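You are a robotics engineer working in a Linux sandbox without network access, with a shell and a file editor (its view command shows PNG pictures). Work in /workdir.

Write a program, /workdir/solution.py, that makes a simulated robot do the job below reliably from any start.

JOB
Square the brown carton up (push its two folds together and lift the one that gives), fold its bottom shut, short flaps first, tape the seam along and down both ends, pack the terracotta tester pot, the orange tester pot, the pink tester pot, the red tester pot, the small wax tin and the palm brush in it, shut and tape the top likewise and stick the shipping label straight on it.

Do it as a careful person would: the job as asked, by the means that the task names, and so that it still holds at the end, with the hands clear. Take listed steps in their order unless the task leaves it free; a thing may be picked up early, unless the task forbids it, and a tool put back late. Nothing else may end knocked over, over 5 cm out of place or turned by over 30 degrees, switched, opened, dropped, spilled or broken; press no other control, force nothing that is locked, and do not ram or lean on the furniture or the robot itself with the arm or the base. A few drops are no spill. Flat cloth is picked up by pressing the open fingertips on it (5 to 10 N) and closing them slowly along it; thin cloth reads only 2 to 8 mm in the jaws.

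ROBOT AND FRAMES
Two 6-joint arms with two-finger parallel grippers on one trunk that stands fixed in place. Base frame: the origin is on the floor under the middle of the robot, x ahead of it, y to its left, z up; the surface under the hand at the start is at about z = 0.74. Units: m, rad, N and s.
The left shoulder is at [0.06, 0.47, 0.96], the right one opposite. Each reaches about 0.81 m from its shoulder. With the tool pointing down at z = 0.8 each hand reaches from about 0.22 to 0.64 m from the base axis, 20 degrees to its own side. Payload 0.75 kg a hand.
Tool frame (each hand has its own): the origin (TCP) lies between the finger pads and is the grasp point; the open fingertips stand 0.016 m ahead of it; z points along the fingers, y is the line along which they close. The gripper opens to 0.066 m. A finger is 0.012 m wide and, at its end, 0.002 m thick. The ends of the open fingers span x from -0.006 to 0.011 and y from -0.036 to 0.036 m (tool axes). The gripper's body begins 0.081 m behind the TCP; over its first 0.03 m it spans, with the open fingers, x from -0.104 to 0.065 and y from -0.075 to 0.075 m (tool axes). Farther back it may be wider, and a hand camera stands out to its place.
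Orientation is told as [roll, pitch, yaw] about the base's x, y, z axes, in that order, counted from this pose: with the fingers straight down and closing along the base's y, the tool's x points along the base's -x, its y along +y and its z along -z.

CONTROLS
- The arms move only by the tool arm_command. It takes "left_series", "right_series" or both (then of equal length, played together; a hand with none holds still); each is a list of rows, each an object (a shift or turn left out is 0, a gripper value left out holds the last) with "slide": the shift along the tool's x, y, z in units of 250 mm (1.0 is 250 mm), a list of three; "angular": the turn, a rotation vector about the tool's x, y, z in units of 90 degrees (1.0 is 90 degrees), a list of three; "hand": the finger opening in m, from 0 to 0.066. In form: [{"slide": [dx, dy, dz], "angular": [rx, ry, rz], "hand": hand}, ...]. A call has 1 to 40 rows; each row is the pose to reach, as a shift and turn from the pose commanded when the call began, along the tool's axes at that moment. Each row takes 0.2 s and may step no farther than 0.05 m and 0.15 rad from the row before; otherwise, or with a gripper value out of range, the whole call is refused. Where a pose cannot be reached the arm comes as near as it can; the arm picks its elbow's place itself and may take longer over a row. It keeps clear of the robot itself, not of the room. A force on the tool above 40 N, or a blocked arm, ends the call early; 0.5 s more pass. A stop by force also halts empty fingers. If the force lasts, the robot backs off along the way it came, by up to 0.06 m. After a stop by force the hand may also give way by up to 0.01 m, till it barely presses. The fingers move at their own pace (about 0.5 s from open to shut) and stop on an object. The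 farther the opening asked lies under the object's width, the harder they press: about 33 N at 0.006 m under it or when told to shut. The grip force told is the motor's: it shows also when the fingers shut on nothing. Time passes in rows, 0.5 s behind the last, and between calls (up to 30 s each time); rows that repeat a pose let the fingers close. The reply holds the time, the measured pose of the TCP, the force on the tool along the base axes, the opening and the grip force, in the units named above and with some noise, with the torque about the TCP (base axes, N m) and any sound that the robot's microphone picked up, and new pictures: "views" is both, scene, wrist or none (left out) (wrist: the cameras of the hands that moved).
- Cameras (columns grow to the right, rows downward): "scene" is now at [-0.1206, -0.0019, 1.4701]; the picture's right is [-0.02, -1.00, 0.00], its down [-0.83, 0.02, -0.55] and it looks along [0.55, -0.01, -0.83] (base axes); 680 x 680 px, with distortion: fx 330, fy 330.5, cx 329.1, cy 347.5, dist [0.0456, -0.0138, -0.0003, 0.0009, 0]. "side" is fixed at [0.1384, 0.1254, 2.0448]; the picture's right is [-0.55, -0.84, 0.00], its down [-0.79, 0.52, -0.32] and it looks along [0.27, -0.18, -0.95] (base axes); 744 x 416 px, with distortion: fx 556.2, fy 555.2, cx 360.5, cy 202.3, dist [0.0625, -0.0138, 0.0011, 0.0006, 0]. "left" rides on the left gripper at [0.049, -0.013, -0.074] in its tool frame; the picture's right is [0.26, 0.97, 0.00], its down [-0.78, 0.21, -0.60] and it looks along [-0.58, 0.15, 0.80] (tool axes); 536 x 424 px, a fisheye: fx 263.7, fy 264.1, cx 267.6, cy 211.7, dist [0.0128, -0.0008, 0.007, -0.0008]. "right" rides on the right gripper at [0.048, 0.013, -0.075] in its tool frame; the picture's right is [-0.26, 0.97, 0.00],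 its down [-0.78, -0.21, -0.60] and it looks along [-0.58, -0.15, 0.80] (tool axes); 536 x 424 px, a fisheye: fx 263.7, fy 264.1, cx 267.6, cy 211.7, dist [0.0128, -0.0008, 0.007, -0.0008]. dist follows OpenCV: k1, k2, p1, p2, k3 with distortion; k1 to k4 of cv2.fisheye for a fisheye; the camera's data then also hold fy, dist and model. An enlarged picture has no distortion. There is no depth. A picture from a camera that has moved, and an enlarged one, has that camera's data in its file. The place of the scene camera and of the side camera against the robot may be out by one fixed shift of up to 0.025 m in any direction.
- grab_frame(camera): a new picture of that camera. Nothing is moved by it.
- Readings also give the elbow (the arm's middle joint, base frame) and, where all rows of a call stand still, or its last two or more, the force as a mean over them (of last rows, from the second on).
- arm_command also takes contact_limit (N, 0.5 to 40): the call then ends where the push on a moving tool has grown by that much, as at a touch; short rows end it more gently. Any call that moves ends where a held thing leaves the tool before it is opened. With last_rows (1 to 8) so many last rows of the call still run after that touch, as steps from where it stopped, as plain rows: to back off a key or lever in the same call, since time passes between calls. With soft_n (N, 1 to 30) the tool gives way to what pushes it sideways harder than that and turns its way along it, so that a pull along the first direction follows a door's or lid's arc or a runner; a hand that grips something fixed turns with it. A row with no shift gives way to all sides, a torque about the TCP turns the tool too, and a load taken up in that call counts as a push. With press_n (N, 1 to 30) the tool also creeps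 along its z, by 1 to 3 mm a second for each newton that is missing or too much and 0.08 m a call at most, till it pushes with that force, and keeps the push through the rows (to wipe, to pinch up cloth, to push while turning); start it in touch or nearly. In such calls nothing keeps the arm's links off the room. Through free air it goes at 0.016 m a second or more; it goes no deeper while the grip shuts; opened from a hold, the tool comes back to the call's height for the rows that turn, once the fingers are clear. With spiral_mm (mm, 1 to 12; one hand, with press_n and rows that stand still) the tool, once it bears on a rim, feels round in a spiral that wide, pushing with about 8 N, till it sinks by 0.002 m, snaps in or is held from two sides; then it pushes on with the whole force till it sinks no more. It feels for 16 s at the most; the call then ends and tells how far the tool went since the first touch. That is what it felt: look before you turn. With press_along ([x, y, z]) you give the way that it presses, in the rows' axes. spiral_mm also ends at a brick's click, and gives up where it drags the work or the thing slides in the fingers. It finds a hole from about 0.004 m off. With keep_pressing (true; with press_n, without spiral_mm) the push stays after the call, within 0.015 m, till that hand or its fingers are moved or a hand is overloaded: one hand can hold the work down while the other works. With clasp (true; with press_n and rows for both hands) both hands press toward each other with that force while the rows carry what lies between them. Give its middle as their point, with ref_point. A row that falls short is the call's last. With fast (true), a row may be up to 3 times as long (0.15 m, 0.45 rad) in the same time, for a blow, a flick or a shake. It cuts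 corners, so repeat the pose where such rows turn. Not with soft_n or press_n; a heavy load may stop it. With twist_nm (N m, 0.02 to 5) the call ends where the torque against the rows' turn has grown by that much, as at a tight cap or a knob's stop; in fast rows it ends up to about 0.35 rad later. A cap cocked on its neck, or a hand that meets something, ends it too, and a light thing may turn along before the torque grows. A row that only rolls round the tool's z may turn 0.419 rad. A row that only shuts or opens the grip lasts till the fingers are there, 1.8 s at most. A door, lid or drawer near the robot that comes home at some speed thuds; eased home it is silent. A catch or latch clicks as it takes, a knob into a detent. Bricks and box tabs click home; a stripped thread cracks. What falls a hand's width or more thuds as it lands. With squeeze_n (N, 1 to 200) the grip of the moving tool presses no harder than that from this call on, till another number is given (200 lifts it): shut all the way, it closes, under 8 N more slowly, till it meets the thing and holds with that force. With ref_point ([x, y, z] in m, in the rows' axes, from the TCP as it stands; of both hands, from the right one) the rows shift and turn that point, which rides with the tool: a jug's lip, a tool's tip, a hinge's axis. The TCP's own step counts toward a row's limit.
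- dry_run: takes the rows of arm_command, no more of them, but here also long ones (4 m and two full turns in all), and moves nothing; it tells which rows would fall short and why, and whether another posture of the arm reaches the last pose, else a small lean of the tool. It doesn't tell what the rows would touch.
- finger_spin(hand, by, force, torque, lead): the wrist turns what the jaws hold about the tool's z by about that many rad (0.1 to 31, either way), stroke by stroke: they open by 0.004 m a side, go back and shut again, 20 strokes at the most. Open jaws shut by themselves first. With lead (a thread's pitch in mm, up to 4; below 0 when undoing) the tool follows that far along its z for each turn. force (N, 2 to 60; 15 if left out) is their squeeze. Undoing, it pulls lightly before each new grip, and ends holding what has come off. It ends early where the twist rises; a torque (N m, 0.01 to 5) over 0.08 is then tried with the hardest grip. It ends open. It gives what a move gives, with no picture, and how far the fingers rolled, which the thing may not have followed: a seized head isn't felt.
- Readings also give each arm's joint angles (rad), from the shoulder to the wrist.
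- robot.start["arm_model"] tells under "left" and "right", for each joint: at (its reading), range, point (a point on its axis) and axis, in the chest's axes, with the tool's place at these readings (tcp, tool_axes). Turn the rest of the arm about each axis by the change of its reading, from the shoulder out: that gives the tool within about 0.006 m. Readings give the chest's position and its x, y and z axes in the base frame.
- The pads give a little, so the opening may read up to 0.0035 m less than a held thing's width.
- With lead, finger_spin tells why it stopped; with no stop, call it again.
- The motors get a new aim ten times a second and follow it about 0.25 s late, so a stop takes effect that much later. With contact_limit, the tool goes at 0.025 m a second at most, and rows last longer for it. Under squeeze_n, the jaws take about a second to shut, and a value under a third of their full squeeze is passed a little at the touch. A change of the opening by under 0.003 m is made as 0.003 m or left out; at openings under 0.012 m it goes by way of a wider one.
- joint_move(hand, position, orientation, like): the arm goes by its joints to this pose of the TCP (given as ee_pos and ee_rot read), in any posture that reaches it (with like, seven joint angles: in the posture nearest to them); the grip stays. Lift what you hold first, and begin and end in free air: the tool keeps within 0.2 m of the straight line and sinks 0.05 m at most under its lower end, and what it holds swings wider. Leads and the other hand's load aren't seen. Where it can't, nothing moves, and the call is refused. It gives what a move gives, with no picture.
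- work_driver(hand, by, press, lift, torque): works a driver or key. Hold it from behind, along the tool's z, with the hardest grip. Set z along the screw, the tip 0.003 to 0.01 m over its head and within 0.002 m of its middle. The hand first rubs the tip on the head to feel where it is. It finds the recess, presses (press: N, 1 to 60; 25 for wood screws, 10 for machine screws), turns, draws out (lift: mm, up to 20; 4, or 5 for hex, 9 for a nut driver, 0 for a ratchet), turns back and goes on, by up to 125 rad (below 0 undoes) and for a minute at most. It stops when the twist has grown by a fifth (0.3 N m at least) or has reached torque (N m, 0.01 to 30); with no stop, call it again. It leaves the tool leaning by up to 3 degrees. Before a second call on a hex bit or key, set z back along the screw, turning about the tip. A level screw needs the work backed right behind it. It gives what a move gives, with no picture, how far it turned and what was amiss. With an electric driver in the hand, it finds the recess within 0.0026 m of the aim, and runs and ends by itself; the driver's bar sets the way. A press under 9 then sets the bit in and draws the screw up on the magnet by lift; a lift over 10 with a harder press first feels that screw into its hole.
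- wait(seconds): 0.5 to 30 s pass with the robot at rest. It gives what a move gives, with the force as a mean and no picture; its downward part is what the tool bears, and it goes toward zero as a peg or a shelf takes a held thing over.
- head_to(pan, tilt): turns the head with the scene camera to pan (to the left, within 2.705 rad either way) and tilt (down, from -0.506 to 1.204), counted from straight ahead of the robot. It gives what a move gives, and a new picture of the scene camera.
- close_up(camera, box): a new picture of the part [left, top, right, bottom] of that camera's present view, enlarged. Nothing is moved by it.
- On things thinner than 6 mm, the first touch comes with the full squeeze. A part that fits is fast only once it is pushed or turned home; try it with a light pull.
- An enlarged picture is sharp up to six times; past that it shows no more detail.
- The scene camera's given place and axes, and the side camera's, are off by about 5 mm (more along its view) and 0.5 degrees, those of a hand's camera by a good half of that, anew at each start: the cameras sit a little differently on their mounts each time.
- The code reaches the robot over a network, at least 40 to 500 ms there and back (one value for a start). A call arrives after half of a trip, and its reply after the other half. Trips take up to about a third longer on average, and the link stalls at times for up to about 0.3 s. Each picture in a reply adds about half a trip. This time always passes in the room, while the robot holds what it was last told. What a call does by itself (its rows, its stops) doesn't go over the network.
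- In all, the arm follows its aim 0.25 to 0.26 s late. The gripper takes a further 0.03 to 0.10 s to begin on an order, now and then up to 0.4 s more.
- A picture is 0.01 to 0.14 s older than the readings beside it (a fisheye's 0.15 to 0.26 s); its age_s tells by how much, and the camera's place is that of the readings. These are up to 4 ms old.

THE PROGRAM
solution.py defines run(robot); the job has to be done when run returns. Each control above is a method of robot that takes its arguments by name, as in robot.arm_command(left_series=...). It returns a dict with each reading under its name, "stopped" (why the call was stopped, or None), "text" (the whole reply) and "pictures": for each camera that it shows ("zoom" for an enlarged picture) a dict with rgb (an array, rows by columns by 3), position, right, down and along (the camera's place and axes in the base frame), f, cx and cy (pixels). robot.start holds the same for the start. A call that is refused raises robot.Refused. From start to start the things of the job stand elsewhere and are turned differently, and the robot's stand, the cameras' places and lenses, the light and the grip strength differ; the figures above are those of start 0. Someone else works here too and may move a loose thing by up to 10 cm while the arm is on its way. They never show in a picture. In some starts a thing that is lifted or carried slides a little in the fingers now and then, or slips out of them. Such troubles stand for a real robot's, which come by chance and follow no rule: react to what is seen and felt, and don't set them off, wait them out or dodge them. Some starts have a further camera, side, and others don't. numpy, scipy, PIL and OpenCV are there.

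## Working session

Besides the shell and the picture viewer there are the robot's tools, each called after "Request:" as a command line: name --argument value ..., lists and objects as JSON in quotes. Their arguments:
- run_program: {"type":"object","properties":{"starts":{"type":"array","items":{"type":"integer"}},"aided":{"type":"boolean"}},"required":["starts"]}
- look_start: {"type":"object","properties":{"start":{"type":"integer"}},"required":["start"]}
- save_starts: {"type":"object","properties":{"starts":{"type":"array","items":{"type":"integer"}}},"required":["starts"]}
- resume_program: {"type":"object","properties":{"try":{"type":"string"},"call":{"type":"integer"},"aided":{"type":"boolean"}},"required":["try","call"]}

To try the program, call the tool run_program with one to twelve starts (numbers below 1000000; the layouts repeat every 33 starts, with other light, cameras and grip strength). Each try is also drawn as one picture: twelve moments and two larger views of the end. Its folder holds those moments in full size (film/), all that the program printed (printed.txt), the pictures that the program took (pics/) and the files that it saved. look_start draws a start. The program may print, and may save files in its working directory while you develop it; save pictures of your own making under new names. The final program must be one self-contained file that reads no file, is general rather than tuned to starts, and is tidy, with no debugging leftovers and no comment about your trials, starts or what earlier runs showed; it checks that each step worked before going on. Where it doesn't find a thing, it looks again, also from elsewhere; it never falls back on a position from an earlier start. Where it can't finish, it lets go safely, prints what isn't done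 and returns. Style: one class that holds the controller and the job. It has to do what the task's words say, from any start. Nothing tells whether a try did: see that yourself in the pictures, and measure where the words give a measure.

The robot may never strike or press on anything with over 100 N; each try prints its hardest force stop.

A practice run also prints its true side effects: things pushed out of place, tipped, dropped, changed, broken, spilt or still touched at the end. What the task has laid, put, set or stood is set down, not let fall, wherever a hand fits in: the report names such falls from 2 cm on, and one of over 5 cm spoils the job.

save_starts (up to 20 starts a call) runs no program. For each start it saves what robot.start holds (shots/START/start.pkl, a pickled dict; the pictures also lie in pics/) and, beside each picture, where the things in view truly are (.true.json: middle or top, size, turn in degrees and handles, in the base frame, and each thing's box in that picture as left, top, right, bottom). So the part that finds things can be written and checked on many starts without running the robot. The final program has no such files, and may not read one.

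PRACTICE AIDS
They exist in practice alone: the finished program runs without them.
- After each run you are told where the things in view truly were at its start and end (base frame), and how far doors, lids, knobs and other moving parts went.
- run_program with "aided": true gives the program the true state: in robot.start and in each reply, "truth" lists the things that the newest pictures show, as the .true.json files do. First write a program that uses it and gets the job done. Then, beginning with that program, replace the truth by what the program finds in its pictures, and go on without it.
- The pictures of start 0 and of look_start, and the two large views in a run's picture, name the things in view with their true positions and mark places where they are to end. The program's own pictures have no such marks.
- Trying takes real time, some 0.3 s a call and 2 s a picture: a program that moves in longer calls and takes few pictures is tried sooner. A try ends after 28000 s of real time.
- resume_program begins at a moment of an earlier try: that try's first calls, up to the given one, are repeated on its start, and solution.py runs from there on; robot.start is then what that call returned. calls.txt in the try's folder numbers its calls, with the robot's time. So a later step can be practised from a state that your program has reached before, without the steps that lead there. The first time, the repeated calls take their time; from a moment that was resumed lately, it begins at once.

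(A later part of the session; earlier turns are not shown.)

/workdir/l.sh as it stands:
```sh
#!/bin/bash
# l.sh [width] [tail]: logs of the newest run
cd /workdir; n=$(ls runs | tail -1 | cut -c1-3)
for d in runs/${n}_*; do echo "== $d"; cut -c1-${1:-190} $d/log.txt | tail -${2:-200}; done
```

```bash
cd /workdir; ./l.sh 130 200 | grep -v 'joints r\|joints l\|@' | tail -90; python3 tools/m.py last -k zoom -c 4 -s 400
```

```text
#277 t=612 r tip=[ 0.36  -0.213  0.987] d=[0 0 0] dR=[0 0 0] F=[7 7 1] o=43.9 g=12
#279 t=614 r tip=[ 0.36  -0.213  0.991] d=[1 0 3] dR=[0 0 0] F=[-10  -7  -5] o=43.9 g=12
#280 t=617 r tip=[ 0.361 -0.213  0.815] d=[ 1  0 -1] dR=[0 0 0] F=[2 0 1] o=43.9 g=12
#281 t=618 r tip=[ 0.359 -0.213  0.814] d=[-1  0 -1] dR=[0 0 0] F=[ 8  7 -4] o=43.9 g=12
#282 t=619 r tip=[ 0.359 -0.213  0.789] d=[-1  0  0] dR=[0 0 0] F=[2 2 1] o=43.9 g=12
#283 t=621 r tip=[ 0.358 -0.213  0.789] d=[-1  0  0] dR=[0 0 0] F=[-1  0  2] o=54.0 g=0
#284 t=623 r tip=[ 0.358 -0.212  0.986] d=[-2  1 -1] dR=[0 0 0] F=[ 0 -1 -4] o=54.0 g=0
     terracotta pot [0.656, 0.117, 0.766] 0
     orange pot [0.433, -0.165, 0.77] 0
     pink pot [0.364, -0.213, 0.77] 0
     red pot [0.467, 0.268, 0.766] 0
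     wax tin [0.548, 0.328, 0.754] 0
     palm brush [0.35, 0.31, 0.771] 0
  box [ 0.399 -0.194  0.843] -58.8 moved [0. 0. 0.] n 4
put left palm brush [0.34 0.06 0.74] 0.0352
#296 t=649 l tip=[0.356 0.305 0.862] d=[0 0 0] dR=[0 0 0] F=[ 0 -2  0] o=6.7 g=0
    ['heard: thud', 'stopped in row 1 (left hand): the held thing left the tool; the commanded pose is now the measured one']
put right palm brush [ 0.462 -0.226  0.748] 0.0
#313 t=687 r tip=[ 0.466 -0.228  0.998] d=[ 0 -2  1] dR=[0 0 0] F=[7 6 0] o=0.0 g=1
#315 t=689 r tip=[ 0.466 -0.227  0.997] d=[ 1 -1 -1] dR=[0 0 0] F=[-6 -6 -2] o=0.0 g=1
#316 t=692 r tip=[ 0.467 -0.224  0.826] d=[1 2 1] dR=[0 0 0] F=[2 0 3] o=0.0 g=1
#317 t=693 r tip=[ 0.464 -0.225  0.824] d=[-1  1 -2] dR=[0 0 0] F=[ 6  6 -4] o=0.0 g=1
#318 t=694 r tip=[ 0.465 -0.226  0.797] d=[-1  0 -1] dR=[0 0 0] F=[2 2 3] o=0.0 g=1
#319 t=696 r tip=[ 0.465 -0.226  0.796] d=[-1  0 -2] dR=[0 0 0] F=[1 0 3] o=48.9 g=0
#320 t=698 r tip=[ 0.465 -0.226  0.995] d=[-1  1 -2] dR=[0 0 0] F=[-1  0 -4] o=48.9 g=0
     terracotta pot [0.656, 0.117, 0.766] 0
     orange pot [0.433, -0.165, 0.77] 0
     pink pot [0.364, -0.213, 0.77] 0
     red pot [0.467, 0.268, 0.766] 0
     wax tin [0.548, 0.328, 0.754] 0
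     palm brush [0.209, 0.202, 0.019] 92
  box [ 0.399 -0.194  0.843] -58.8 moved [0. 0. 0.] n 4
put left terracotta pot [0.34 0.06 0.74] 0.0442
#347 t=754 r tip=[0.341 0.064 0.903] d=[0 0 0] dR=[0 0 0] F=[2 0 0] o=7.6 g=0
    ['stopped in row 6 (right hand): the held thing left the tool; the commanded pose is now the measured one']
put right terracotta pot [ 0.398 -0.264  0.748] 0.0076
#349 t=761 r tip=[ 0.399 -0.267  0.992] d=[2 1 5] dR=[2 0 0] F=[8 9 2] o=0.0 g=0
#351 t=763 r tip=[ 0.396 -0.264  0.98 ] d=[-1  3 -7] dR=[0 0 0] F=[2 2 3] o=0.0 g=0
#352 t=766 r tip=[ 0.395 -0.265  0.809] d=[-2  3 -7] dR=[0 0 0] F=[2 2 3] o=0.0 g=0
#353 t=767 r tip=[ 0.397 -0.269  0.813] d=[-1 -1 -2] dR=[0 0 0] F=[ 4  5 -4] o=0.0 g=0
#354 t=769 r tip=[ 0.399 -0.268  0.789] d=[ 1 -1  0] dR=[0 0 0] F=[1 2 2] o=0.0 g=0
#355 t=770 r tip=[ 0.399 -0.269  0.787] d=[ 1 -1 -1] dR=[0 0 0] F=[2 3 1] o=54.1 g=0
#356 t=773 r tip=[ 0.398 -0.271  0.987] d=[ 1 -3 -1] dR=[ 0  0 -1] F=[-1 -1 -5] o=54.1 g=0
     terracotta pot [0.339, 0.065, 0.766] 0
     orange pot [0.433, -0.165, 0.77] 0
     pink pot [0.364, -0.213, 0.77] 0
     red pot [0.467, 0.268, 0.766] 0
     wax tin [0.548, 0.328, 0.754] 0
     palm brush [0.209, 0.202, 0.019] 92
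  box [ 0.399 -0.194  0.843] -58.8 moved [0. 0. 0.] n 4
put left red pot [0.34 0.06 0.74] 0.0439
put right red pot [ 0.4   -0.123  0.748] 0.0439
#384 t=829 r tip=[ 0.402 -0.12   0.986] d=[ 1 -1 -2] dR=[0 0 0] F=[8 7 0] o=43.9 g=16
#386 t=831 r tip=[ 0.4   -0.12   0.987] d=[ 0 -1 -1] dR=[0 0 0] F=[ 1  1 -7] o=43.9 g=16
#387 t=834 r tip=[ 0.401 -0.121  0.816] d=[ 0 -2  0] dR=[ 0  0 -1] F=[1 2 2] o=43.9 g=16
#388 t=835 r tip=[ 0.399 -0.119  0.814] d=[-2  0 -1] dR=[0 0 0] F=[-7 -6  0] o=43.9 g=16
#389 t=836 r tip=[ 0.399 -0.118  0.79 ] d=[-1  1  1] dR=[0 0 0] F=[1 2 2] o=43.9 g=16
#390 t=838 r tip=[ 0.398 -0.119  0.788] d=[-2  0 -1] dR=[0 0 0] F=[-2 -2  0] o=53.9 g=0
#391 t=841 r tip=[ 0.398 -0.116  0.989] d=[-3  3  2] dR=[0 0 0] F=[ 0 -1 -5] o=53.9 g=0
     terracotta pot [0.401, -0.116, 0.773] 0
     orange pot [0.433, -0.165, 0.77] 0
     pink pot [0.364, -0.213, 0.77] 0
     red pot [0.401, -0.128, 0.825] 0
     wax tin [0.548, 0.328, 0.754] 0
     palm brush [0.209, 0.202, 0.019] 92
  box [ 0.399 -0.194  0.843] -58.8 moved [0. 0. 0.] n 4
put left wax tin [0.34 0.06 0.74] 0.052
put right wax tin [ 0.336 -0.161  0.758] 0.0524
#419 t=900 r tip=[ 0.333 -0.16   0.973] d=[ 0  0 -1] dR=[0 0 0] F=[8 8 0] o=52.4 g=13
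#421 t=902 r tip=[ 0.333 -0.161  0.977] d=[1 0 3] dR=[0 0 0] F=[-6 -5 -4] o=52.4 g=13
#422 t=904 r tip=[ 0.336 -0.158  0.811] d=[3 3 9] dR=[ 1 -1  0] F=[ 1  0 14] o=52.4 g=13
#423 t=905 r tip=[ 0.334 -0.156  0.81 ] d=[2 5 8] dR=[ 2 -1  0] F=[ 2  2 22] o=52.4 g=12
#424 t=907 r tip=[ 0.332 -0.155  0.8  ] d=[0 0 0] dR=[0 0 0] F=[ 1  1 -4] o=52.4 g=13
    ['stopped in row 4 (right hand): the force on the tool passed its limit at 40 N (the readings are from after the stop); the co
#425 t=908 r tip=[ 0.334 -0.151  0.809] d=[2 4 9] dR=[ 1 -1  0] F=[ 1  1 -5] o=63.4 g=0
#426 t=911 r tip=[ 0.332 -0.159  0.987] d=[ 0  1 13] dR=[ 2 -1  0] F=[-2  0 -5] o=63.4 g=0
     terracotta pot [0.405, -0.115, 0.773] 0
     orange pot [0.434, -0.164, 0.77] 0
     pink pot [0.361, -0.218, 0.77] 0
     red pot [0.382, -0.179, 0.772] 173
     wax tin [0.336, -0.158, 0.761] 0
     palm brush [0.209, 0.202, 0.019] 92
  box [ 0.4   -0.193  0.843] -59.3 moved [0. 1. 0.] n 4
     terracotta pot [0.405, -0.115, 0.773] 0
     orange pot [0.434, -0.164, 0.77] 0
     pink pot [0.361, -0.218, 0.77] 0
     red pot [0.382, -0.179, 0.772] 173
     wax tin [0.336, -0.158, 0.761] 0
     palm brush [0.209, 0.202, 0.019] 92
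  box [ 0.4   -0.194  0.843] -59.3 moved [ 1. -0.  0.] n 2
runs/071_start22 8
```

View /workdir/tmp/m.png

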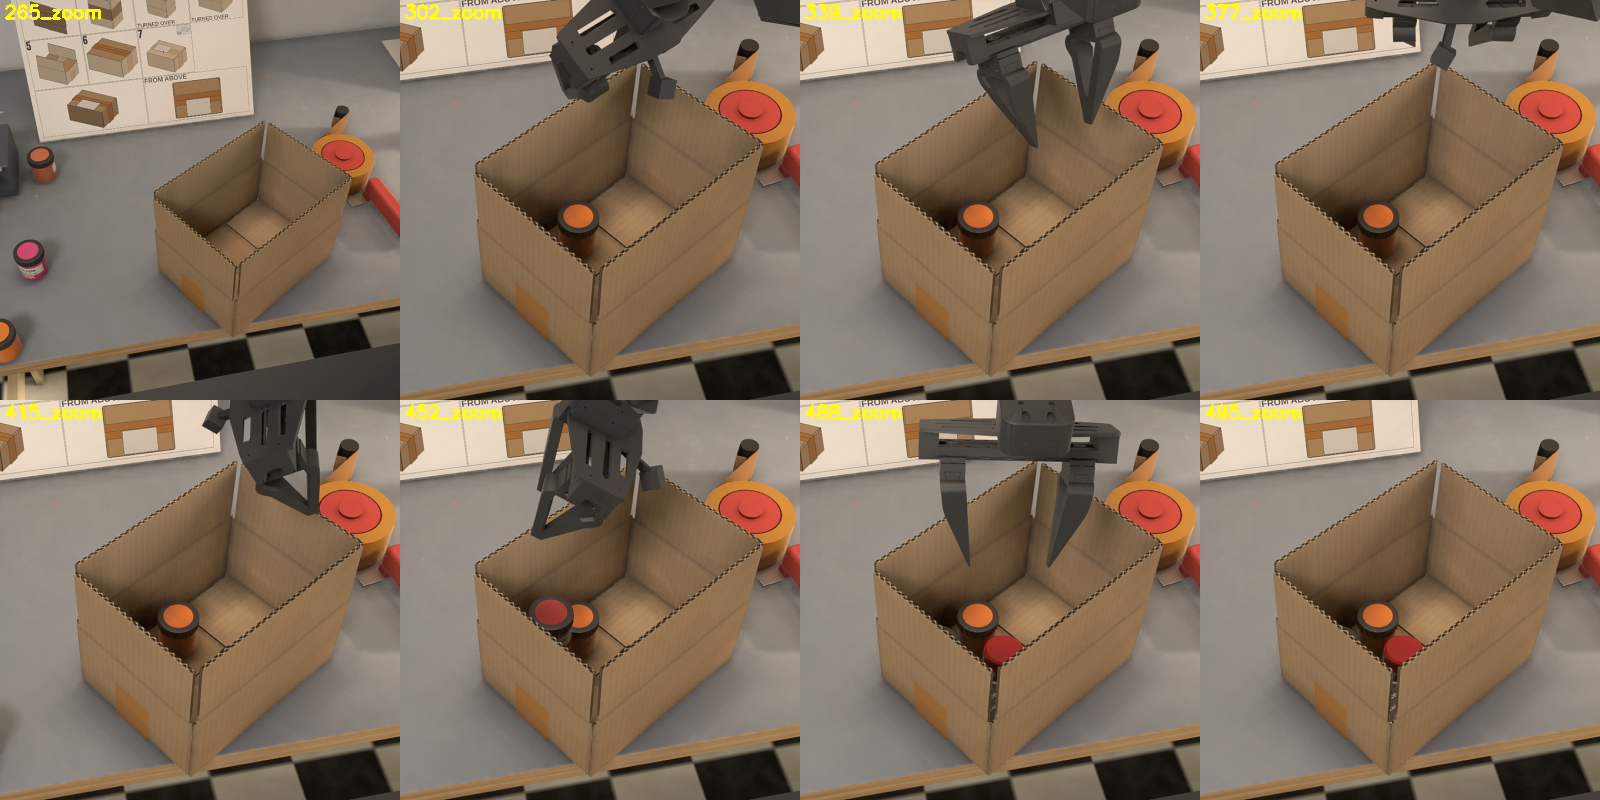

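```bash
cd /workdir && ls && wc -l src/*.py && cat src/10_geom.py
```

```text
b.sh
exp
l.sh
pics
runs
shots
solution.py
src
start0
tmp
tools
  235 src/10_geom.py
  204 src/20_see.py
  204 src/30_ctrl.py
   65 src/40_look.py
   93 src/50_square.py
   61 src/55_flaps.py
  108 src/60_tape.py
   73 src/65_pack.py
 1043 total
"""Makes up a flat carton, tapes it, packs it and labels it with two arms."""
import collections
import itertools

import cv2
import numpy as np
from scipy.optimize import least_squares
from scipy.spatial.transform import Rotation

X, Y, Z = np.eye(3)
HANDS = ("left", "right")
TOOL_DOWN = np.diag([-1.0, 1.0, -1.0])
Row = collections.namedtuple("Row", "sent aim opening push way joints")

# The arm: shoulder places, link lengths, joint ranges and joint stiffness (N m / rad).
SHOULDER = {"left": np.array([0.06, 0.47, 0.96]), "right": np.array([0.06, -0.47, 0.96])}
UPPER_ARM = np.array([0.0595, 0.0, 0.3])
FOREARM, WRIST_TO_TCP = 0.3, 0.1998
JOINT_RANGE = np.array([[-3.054, 3.054], [-1.815, 1.221], [0.2, 3.106],
                        [-3.054, 3.054], [-1.832, 2.199], [-3.054, 3.054]])
JOINT_STIFFNESS = np.array([60.0, 265.0, 227.0, 10.4, 37.0, 10.4])
TIP = np.array([0.0045, 0.0, 0.016])
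OPEN = 0.066
JOINT_SIGN = {"left": np.array([-1, 1, 1, -1, 1, -1]), "right": np.ones(6)}
FINGER_END = np.array([[0.0149, 0.043, -0.009], [0.009, 0.035, 0.016], [0.009, 0.0328, 0.016],
                       [-0.0002, 0.0328, 0.016], [-0.0051, 0.033, -0.009]])
HAND_PARTS = [((-0.022, 0.022), (-0.075, 0.075), (-0.106, -0.081)), ((-0.113, -0.06), (-0.021, 0.021), (-0.145, -0.1)),
              ((0.034, 0.065), (-0.027, 0.027), (-0.098, -0.068)), ((-0.03, 0.03), (-0.03, 0.03), (-0.23, -0.106))]
HAND_CAMERA = np.array([0.049, 0.0, -0.074])
PARKED = {"left": (np.array([0.3, 0.42, 1.0]), TOOL_DOWN), "right": (np.array([0.28, -0.52, 1.0]), TOOL_DOWN)}
HEAD_PAN, HEAD_TILT = -0.2, 0.9

# The table and the carton.
TABLE = 0.74
LENGTH, WIDTH, HEIGHT, FLAP, CARD, SLOT = 0.22, 0.16, 0.102, 0.08, 0.0034, 0.0074
FLAT_TOP, SHORT_HINGE, LONG_HINGE = 0.0122, 0.1117, 0.0817
CLASP = 6

# The things to pack (width, height), and their places in the box (along, across, the way that the hand leans).
POT = (0.045, 0.052)
THINGS = {"terracotta pot": POT, "orange pot": POT, "pink pot": POT, "red pot": POT,
          "wax tin": (0.054, 0.028), "palm brush": (0.04, 0.062)}
PLACES = [(0, 0.04, 90), (-0.003, -0.04, -103), (0.06, 0.037, 48), (0.06, -0.037, -48), (-0.06, 0.037, 132), (-0.06, -0.037, -132)]
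PACKING_TILT, PAD, FLOOR = 30, np.array([0.0045, 0.0, 0.008]), 0.0075

# The tape gun, in its own axes: from the middle of its roller, x toward its nose, z up as it lies.
GUN_LEVEL, ROLLER = 0.768, 0.012
GUN_ROLL, GUN_GRIP = np.array([[-0.106, 0.06, 0.0], [-0.181, 0.0345, -0.017]])
TAPE_DOWN, ON_END, ON_TOP = 0.05, LENGTH / 2 + CARD + ROLLER, CARD / 2 + ROLLER


def vec(*values):
    return np.array(values, float)


def unit(v):
    return np.asarray(v, float) / np.linalg.norm(v)


def sin(degrees):
    return np.sin(np.radians(degrees))


def cos(degrees):
    return np.cos(np.radians(degrees))


def turn(axis, degrees):
    return Rotation.from_rotvec(unit(axis) * np.radians(degrees)).as_matrix()


def rotvec(R):
    return Rotation.from_matrix(R).as_rotvec()


def between(start, end, t):
    """The pose that lies a share t of the way from one pose to another."""
    return start[0] + t * (end[0] - start[0]), start[1] @ Rotation.from_rotvec(t * rotvec(start[1].T @ end[1])).as_matrix()


def steps_between(start, end, length, angle):
    return max(np.linalg.norm(end[0] - start[0]) / length, np.linalg.norm(rotvec(start[1].T @ end[1])) / angle)


def heading(degrees):
    return vec(np.cos(np.radians(degrees)), np.sin(np.radians(degrees)), 0.0)


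def bearing(v):
    return np.degrees(np.arctan2(v[1], v[0]))


def wrap(degrees, period=360.0):
    return (degrees + period / 2) % period - period / 2


def frame(z, y):
    """Tool axes with the fingers along z that close as nearly as possible along y."""
    z = unit(z)
    y = unit(np.asarray(y, float) - z * (z @ y))
    return np.stack([np.cross(y, z), y, z], axis=1)


def slant(toward, degrees):
    """The direction that leans from straight down toward a level direction."""
    return np.sin(np.radians(degrees)) * unit(toward) - np.cos(np.radians(degrees)) * Z


def leaning(toward, tilt, roll=0.0):
    """Tool axes that lean by tilt toward a bearing; unrolled, the hand's camera is on the lower side."""
    return frame(slant(heading(toward), tilt), heading(toward + 90)) @ turn(Z, roll)


def tipped(point, R, opening=None, push=None):
    """A waypoint that puts the middle between the fingertips at a point."""
    return point - R @ TIP, R, opening, push


def reaching(hand, point, tilt, opening=None, push=None, roll=0.0):
    """A waypoint for the fingertips with the hand leaning in its arm's plane, so that the forearm need not roll."""
    return tipped(point, leaning(bearing(point - SHOULDER[hand]), tilt, roll), opening, push)


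def hand_points(p, R, opening):
    """Points on the outside of a hand."""
    points = [point for part in HAND_PARTS for point in itertools.product(*(np.linspace(*span, 4) for span in part))]
    points += [(x, side * (opening / 2 + 0.003 + 0.022 * t), 0.016 - 0.071 * t)
               for t in np.linspace(0, 1, 8) for x in (-0.028 * t, 0.0045, 0.009 + 0.019 * t) for side in (-1, 1)]
    return p + np.array(points) @ R.T


def block(middle, top, radius=0.0, half=(0.0, 0.0), axis=X):
    """Something that stands on the table: a rectangle that is widened by a radius."""
    return np.asarray(middle[:2], float), np.array([axis[:2], np.cross(Z, axis)[:2]]), np.array(half), radius, top


def clearance(points, blocks):
    """The least distance of points from blocks."""
    least = 1.0
    for middle, axes, half, radius, top in blocks:
        beyond = np.abs((points[:, :2] - middle) @ axes.T) - half
        aside = np.linalg.norm(np.maximum(beyond, 0), axis=1) + np.minimum(beyond.max(axis=1), 0) - radius
        above = points[:, 2] - top
        least = min(least, np.where((aside > 0) & (above > 0), np.hypot(aside, above), np.maximum(aside, above)).min())
    return least


def about_y(a):
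    return np.array([[np.cos(a), 0, np.sin(a)], [0, 1, 0], [-np.sin(a), 0, np.cos(a)]])


def about_z(a):
    return np.array([[np.cos(a), -np.sin(a), 0], [np.sin(a), np.cos(a), 0], [0, 0, 1]])


def arm_chain(hand, q):
    """Pose of the TCP, and a point on and the direction of each joint's axis."""
    upper = about_z(q[0]) @ about_y(q[1])
    fore = upper @ about_y(q[2])
    rolled = fore @ about_z(q[3])
    R = rolled @ about_y(q[4]) @ about_z(q[5])
    elbow = SHOULDER[hand] + upper @ UPPER_ARM
    wrist = elbow + FOREARM * fore[:, 2]
    points = np.array([SHOULDER[hand], SHOULDER[hand], elbow, wrist, wrist, wrist])
    axes = np.array([Z, upper[:, 1], upper[:, 1], fore[:, 2], rolled[:, 1], R[:, 2]])
    return wrist + WRIST_TO_TCP * R[:, 2], R, points, axes


def postures(hand, p, R):
    """The joint angles (elbow up, wrist bent either way) for a pose of the TCP; none beyond the reach."""
    w = p - WRIST_TO_TCP * R[:, 2] - SHOULDER[hand]
    upper, lean = np.linalg.norm(UPPER_ARM), np.arctan2(UPPER_ARM[0], UPPER_ARM[2])
    cosine = (w @ w - upper ** 2 - FOREARM ** 2) / (2 * upper * FOREARM)
    if abs(cosine) > 1:
        return []
    bend = np.arccos(cosine)
    waist = np.arctan2(w[1], w[0])
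    rise = np.arctan2(np.hypot(w[0], w[1]), w[2]) - np.arctan2(FOREARM * np.sin(bend), upper + FOREARM * cosine)
    M = (about_z(waist) @ about_y(rise + bend)).T @ R
    return [vec(waist, rise - lean, bend + lean, np.arctan2(way * M[1, 2], way * M[0, 2]),
                way * np.arccos(np.clip(M[2, 2], -1, 1)), np.arctan2(way * M[2, 1], -way * M[2, 0])) for way in (1, -1)]


def arm_joints(hand, p, R, near):
    """The joint angles for a pose that follow on from others without a jump; None beyond the reach."""
    found = [near + wrap(q - near, 2 * np.pi) for q in postures(hand, p, R)]
    return min(found, key=lambda q: np.abs(q - near).sum(), default=None)


def eased_joints(hand, p, R, near):
    """Like arm_joints, but with the wrist nearly straight the tool's axes give a little, so that the forearm rolls slowly."""
    q = arm_joints(hand, p, R, near)
    if q is None or abs(q[4]) > 0.2 or abs(q[3] - near[3]) < 0.15:
        return q
    roll = near[3] + 0.15 * np.sign(q[3] - near[3])

    def miss(others):
        place, axes = arm_chain(hand, np.insert(others, 3, roll))[:2]
        return np.r_[place - p, 0.02 * rotvec(axes.T @ R)]

    return np.insert(least_squares(miss, np.delete(near, 3)).x, 3, roll)


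def joint_margin(q):
    """How far (rad) the joints stay from their ends; negative beyond them."""
    if q is None:
        return -1.0
    return min(np.min(q - JOINT_RANGE[:, 0]), np.min(JOINT_RANGE[:, 1] - q), q[2] - 0.45)


def path_margin(hand, q, path):
    """The least margin of the joints, and of the wrist from being straight, along waypoints."""
    least = 1.0
    for start, end in zip(path[:1] + path, path):
        for t in np.linspace(0, 1, int(steps_between(start, end, 0.04, 0.2)) + 2)[1:]:
            q = arm_joints(hand, *between(start, end, t), q)
            if q is None:
                return -1.0
            least = min(least, joint_margin(q), 0.05 + abs(q[4]) / 2)
    return least


def joint_lag(hand, q, way, force, contact):
    """How far the soft joints rest from their command: sag, a load on the tool, and friction against their way."""
    p, R, points, axes = arm_chain(hand, q)

    def lever(point, pull=-Z):
        return np.einsum("ij,ij->i", np.cross(point - points, pull), axes)

    tool, wrist, elbow = lever(p), lever(points[3]), lever(points[2])
    g1, g2 = tool[1] + (wrist[1] + elbow[1]) / 2, tool[2] + wrist[2] / 2
    sag = vec(0, 22 * g1 + 0.7, 21 * g2, 85 * tool[3], 15 * tool[4] + 0.7, 0) / 1000
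    friction = vec(5, 10.7 * abs(g1) + 3.1, 7 * abs(g2) + 4.7, 2.3, 3.3, 4.7) / 1000
    extra = lever(p + R @ contact, force) / JOINT_STIFFNESS
    return sag + extra - way * friction
```

```bash
cd /workdir && cat src/30_ctrl.py src/40_look.py
```

```text
class CartonJob:
    """The controller of the two arms and the steps of the job."""

    def __init__(self, robot):
        self.robot = robot
        self.now = robot.start
        self.offsets = {hand: np.zeros(6) for hand in HANDS}
        self.mounts = {camera: np.zeros(6) for camera in HANDS + ("scene",)}
        self.aim = {hand: self.pose(hand) for hand in HANDS}
        self.sent = dict(self.aim)
        self.q = {hand: self.joints(hand) for hand in HANDS}
        self.way = {hand: np.zeros(6) for hand in HANDS}
        self.push = {hand: np.zeros(3) for hand in HANDS}
        self.trim = {hand: np.zeros(3) for hand in HANDS}
        self.contact = dict.fromkeys(HANDS, TIP)

    # ------------------------------------------------------------------ moving

    def call(self, name, **arguments):
        reply = getattr(self.robot, name)(**arguments)
        if "left_ee_pos" in reply:
            self.now = reply
        return reply

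    def take_hold(self):
        """Commands each hand to where it is, so that the commanded pose is known."""
        for hand in HANDS:
            self.start_afresh(hand)
            self.call("joint_move", hand=hand, position=list(self.now[hand + "_ee_pos"]),
                      orientation=list(self.now[hand + "_ee_rot"]))

    def start_afresh(self, hand):
        self.aim[hand], self.sent[hand] = self.pose(hand), self.read_pose(hand)
        self.q[hand] = self.joints(hand) + self.offsets[hand]
        self.way[hand], self.push[hand], self.trim[hand] = np.zeros(6), np.zeros(3), np.zeros(3)

    def joints(self, hand):
        return np.delete(self.now[hand + "_joint angles"], 2) * JOINT_SIGN[hand]

    def read_pose(self, hand):
        angles = self.now[hand + "_ee_rot"]
        return vec(*self.now[hand + "_ee_pos"]), Rotation.from_euler("xyz", angles).as_matrix() @ TOOL_DOWN

    def pose(self, hand):
        """Where the TCP truly is."""
        (p, R), (twist, shift) = self.read_pose(hand), misplacement(hand, self.joints(hand), self.offsets[hand])
        return twist @ p + shift, twist @ R

    def opening(self, hand):
        return self.now[hand + "_opening"]

    def held_back(self, hand):
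        """How far the tool's working point rests from where it was sent."""
        (p, R), (aim_p, aim_R) = self.pose(hand), self.aim[hand]
        return p - aim_p + (R - aim_R) @ self.contact[hand]

    def rows_for(self, paths, speed, spin):
        """Cuts the hands' waypoints (place, axes, opening, push; None keeps) into rows that are played together."""
        rows = {hand: [] for hand in paths}
        at = {hand: (*self.aim[hand], None, self.push[hand]) for hand in paths}
        for points in zip(*paths.values()):
            legs, count = {}, 1
            for hand, point in zip(paths, points):
                p, R, opening, push = (*point, None, None)[:4]
                p = at[hand][0] if p is None else np.asarray(p, float)
                R = at[hand][1] if R is None else R
                push = at[hand][3] if push is None else push + np.zeros(3)
                legs[hand] = (p - at[hand][0], rotvec(at[hand][1].T @ R), opening, push - at[hand][3])
                count = max(count, np.linalg.norm(legs[hand][0]) / min(0.2 * speed, 0.034),
                            np.linalg.norm(legs[hand][1]) / min(0.2 * spin, 0.105), np.linalg.norm(legs[hand][3]) / 2)
            count = int(np.ceil(count - 1e-6))
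            for hand, (shift, twist, opening, more) in legs.items():
                p, R, _, push = at[hand]
                rows[hand] += [(p + t * shift, R @ Rotation.from_rotvec(t * twist).as_matrix(), opening, push + t * more)
                               for t in np.linspace(0, 1, count + 1)[1:]]
                at[hand] = rows[hand][-1]
        return rows

    def led_rows(self, hand, rows):
        """The rows, each with the pose to command so that the lagging joints arrive there, the joints' way and their angles."""
        q, way, led = self.q[hand], self.way[hand], []
        for p, R, opening, push, *given in rows:
            nxt = given[0] if given else eased_joints(hand, p + self.trim[hand], R, q)
            if joint_margin(nxt) < min(0.01, joint_margin(q)):
                raise RuntimeError(f"the {hand} hand can't reach {np.round(p, 3)}")
            way, q = np.clip(way + (nxt - q) / 0.002, -1, 1), nxt
            ask = q - self.offsets[hand] - joint_lag(hand, q, way, -push, self.contact[hand])
            led.append(Row(arm_chain(hand, ask)[:2], (p, R), opening, push, way, q))
        return led

    def short_rows(self, led):
        """Splits the rows that step farther than the robot allows."""
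        short = {hand: [] for hand in led}
        for rows in zip(*led.values()):
            froms = [short[hand][-1].sent if short[hand] else self.sent[hand] for hand in led]
            count = int(max(steps_between(start, row.sent, 0.048, 0.145) for start, row in zip(froms, rows))) + 1
            for hand, start, row in zip(led, froms, rows):
                short[hand] += [row._replace(sent=between(start, row.sent, t)) for t in np.linspace(0, 1, count + 1)[1:]]
        return short

    def play(self, rows, **options):
        """Sends the rows; False where the robot stopped short."""
        led = self.short_rows({hand: self.led_rows(hand, rows[hand]) for hand in rows})
        while any(led.values()):
            count = min([40] + [k for hand in led for k, row in enumerate(led[hand][:40])
                                if np.linalg.norm(rotvec(self.sent[hand][1].T @ row.sent[1])) > 2.8])
            series = {}
            for hand in led:
                p, R = self.sent[hand]
                series[hand + "_series"] = [
                    {"slide": (R.T @ (row.sent[0] - p) / 0.25).tolist(), "angular": (rotvec(R.T @ row.sent[1]) / (np.pi / 2)).tolist(),
                     **({} if row.opening is None else {"hand": float(row.opening)})} for row in led[hand][:count]]
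            reply = self.call("arm_command", **series, **options)
            if reply["stopped"] or "out of reach" in reply["text"]:
                for hand in led:
                    self.start_afresh(hand)
                return False
            for hand in led:
                self.sent[hand], self.aim[hand], _, self.push[hand], self.way[hand], self.q[hand] = led[hand][:count][-1]
                del led[hand][:count]
        return True

    def follow(self, paths, speed=0.15, spin=0.5, rest=0, **options):
        rows = self.rows_for(paths, speed, spin)
        return self.play({hand: series + series[-1:] * rest for hand, series in rows.items()}, **options)

    def make_up(self, *hands, most=0.02, axes=(1, 1, 1)):
        """Commands hands farther by as much as a load holds them back, until they let go of it."""
        for hand in hands:
            self.trim[hand] = np.clip(self.trim[hand] - np.clip(self.held_back(hand), -0.01, 0.01) * axes, -most, most)
        return self.follow({hand: [(None, None)] for hand in hands}, rest=1)

    def ease(self, *hands):
        for hand in hands:
            self.trim[hand] = np.zeros(3)

    def move(self, hand, p=None, R=None, opening=None, push=None, **options):
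        return self.follow({hand: [(p, R, opening, push)]}, **options)

    def shift(self, hand, by, **options):
        return self.move(hand, self.aim[hand][0] + by, **options)

    def grip(self, hand, opening, **options):
        return self.move(hand, opening=opening, rest=2, **options)

    def posture_for(self, hand, path):
        """The joint angles at a path's first waypoint from which the arm follows it best, and how well."""
        rated = [(min(path_margin(hand, q, path), 0.3) - 0.01 * np.abs(q - self.q[hand]).sum(), q)
                 for q in postures(hand, *path[0][:2])]
        return max(rated, key=lambda entry: entry[0], default=(-1.0, None))

    def best_of(self, hand, paths):
        return max(paths, key=lambda path: self.posture_for(hand, path)[0])

    def swing(self, paths, opening=None, speed=0.2, arch=0.0):
        """Takes hands through free air to the first waypoints of their paths, evenly in their joints."""
        for hand, path in paths.items():
            start, end = self.q[hand], self.posture_for(hand, path)[1]
            if joint_margin(end) < 0.01:
                raise RuntimeError(f"the {hand} hand can't reach {np.round(path[0][0], 3)}")
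            steps = []
            for t in np.linspace(0, 1, int(np.abs(end - start).max() / 0.08) + 2)[1:]:
                q = start + t * (end - start)
                p, R = arm_chain(hand, q)[:2]
                sunk = self.aim[hand][0][2] + t * (path[0][0][2] - self.aim[hand][0][2]) + arch * sin(180 * t) - p[2]
                for raised in postures(hand, p + max(sunk, 0) * Z, R)[:1]:
                    q[:3] = raised[:3] if joint_margin(np.r_[raised[:3], q[3:]]) > 0.01 else q[:3]
                steps.append(q)
            self.lead_joints(hand, steps, opening, speed)
            self.set_joints(hand)

    def lead_joints(self, hand, steps, opening=None, speed=0.2, spin=0.6):
        """Leads an arm through joint angles; the forearm doesn't roll while the wrist passes its straight posture."""
        self.ease(hand)
        steps = np.array([self.q[hand], *steps])
        bend = steps[:, 4] - self.offsets[hand][4]
        if bend[0] * bend[-1] < 0:
            straight = np.abs(bend) < 0.2
            straight[[0, -1]] = False
            roll = np.interp(0, *(column[np.argsort(bend)] for column in (bend, steps[:, 3])))
            steps[straight, 5] += steps[straight, 3] - roll
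            steps[straight, 3] = roll
        rows = []
        for start, end in zip(steps, steps[1:]):
            count = max(steps_between(arm_chain(hand, start), arm_chain(hand, end), min(0.2 * speed, 0.034), min(0.2 * spin, 0.105)),
                        np.abs(end - start).max() / 0.2)
            rows += [(*arm_chain(hand, q)[:2], opening, self.push[hand], q) for q in np.linspace(start, end, int(count) + 2)[1:]]
        return self.play({hand: rows})

    def set_joints(self, hand):
        """Ends the drift that rows gather, by a joint move to the pose that is commanded already."""
        p, R = self.sent[hand]
        try:
            self.call("joint_move", hand=hand, position=p.tolist(),
                      like=np.insert((self.q[hand] - self.offsets[hand]) * JOINT_SIGN[hand], 2, 0).tolist(),
                      orientation=Rotation.from_matrix(R @ TOOL_DOWN).as_euler("xyz").tolist())
        except self.robot.Refused:
            self.q[hand] = arm_joints(hand, *self.aim[hand], self.joints(hand))

    def approach(self, paths, opening=None, **options):
        """Swings to the paths' first waypoints and follows the others."""
        self.swing(paths, opening)
        return self.follow({hand: path[1:] for hand, path in paths.items()}, **options)

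    # ------------------------------------------------------------------ looking

    def view_of(self, camera, picture):
        view = dict(picture, camera=camera, q=self.joints(camera) if camera in HANDS else None)
        return set_place(view, self.offsets, self.mounts)

    def look(self, camera):
        return self.view_of(camera, self.call("grab_frame", camera=camera)["pictures"][camera])

    def look_close(self, point, size):
        """An enlarged scene picture, about size wide at the point."""
        lens = set_place(self.lens, self.offsets, self.mounts)
        middle, half = project(lens, point), lens["f"] * size / 2 / ((point - lens["p"]) @ lens["R"][:, 2])
        box = np.clip(np.r_[middle - half, middle + half], 0, lens["rgb"].shape[0]).astype(int)
        return self.view_of("scene", self.call("close_up", camera="scene", box=box.tolist())["pictures"]["zoom"])

    def turn_head(self, pan, tilt):
        self.lens = self.view_of("scene", self.call("head_to", pan=pan, tilt=tilt)["pictures"]["scene"])
        return self.lens

    def park(self, *hands):
        self.swing({hand: [PARKED[hand]] for hand in hands or HANDS}, OPEN)

    def survey_poses(self, hand, middle, count):
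        """Poses, as unlike each other as can be, from which the hand's camera sees the flat carton."""
        found = []
        for toward, tilt, roll in itertools.product(range(0, 360, 20), (5, 20, 35, 50), range(0, 360, 20)):
            sight = slant(heading(toward), tilt)
            R = frame(sight, heading(roll)) @ turn(Y, 22)
            p = middle - 0.36 * sight - R @ HAND_CAMERA
            wrist = p - WRIST_TO_TCP * R[:, 2]
            q = (postures(hand, p, R) + [None])[0]
            if p[2] > 0.88 and 0.25 < p[0] < 0.56 and 0.18 < wrist[0] < 0.56 and joint_margin(q) > 0.25 and q[4] > 0.37:
                if abs(q[3]) < 1.3 and abs(q[5]) < 2.2 and abs(wrist[1] + SHOULDER[hand][1]) > 0.3:
                    found.append((q * [2, 2, 2, 1, 1.5, 0.7], (p, R)))
        spots = np.array([spot for spot, _ in found])
        chosen = [int(np.linalg.norm(spots - spots.mean(axis=0), axis=1).argmin())]
        while len(chosen) < count:
            chosen.append(int(np.linalg.norm(spots[:, None] - spots[chosen], axis=2).min(axis=1).argmax()))
        return [found[k][1] for k in sorted(chosen, key=lambda k: spots[k][5])]

    def survey(self):
        """Finds the flat carton and calibrates the arms and the cameras on it."""
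        self.park()
        for pan, tilt in ((HEAD_PAN, HEAD_TILT), (0.2, 1.0), (-0.6, 0.9)):
            place = find_flat(self.turn_head(pan, tilt))
            if place is not None:
                break
        else:
            raise RuntimeError("the flat carton is not to be seen")
        if pan != HEAD_PAN:
            self.turn_head(HEAD_PAN, HEAD_TILT)
        middle = vec(place[0], place[1], TABLE)
        views = [self.look_close(middle, 0.5)]
        for hand in HANDS:
            for goal in self.survey_poses(hand, middle, 6):
                self.swing({hand: [goal]})
                views.append(self.look(hand))
            self.park(hand)
        self.flat, offsets, self.mounts, counts = calibrate(views, place)
        for hand in HANDS:
            self.q[hand] = self.q[hand] + offsets[hand] - self.offsets[hand]
            self.aim[hand], self.offsets[hand] = arm_chain(hand, self.q[hand])[:2], offsets[hand]
        return views, counts
```

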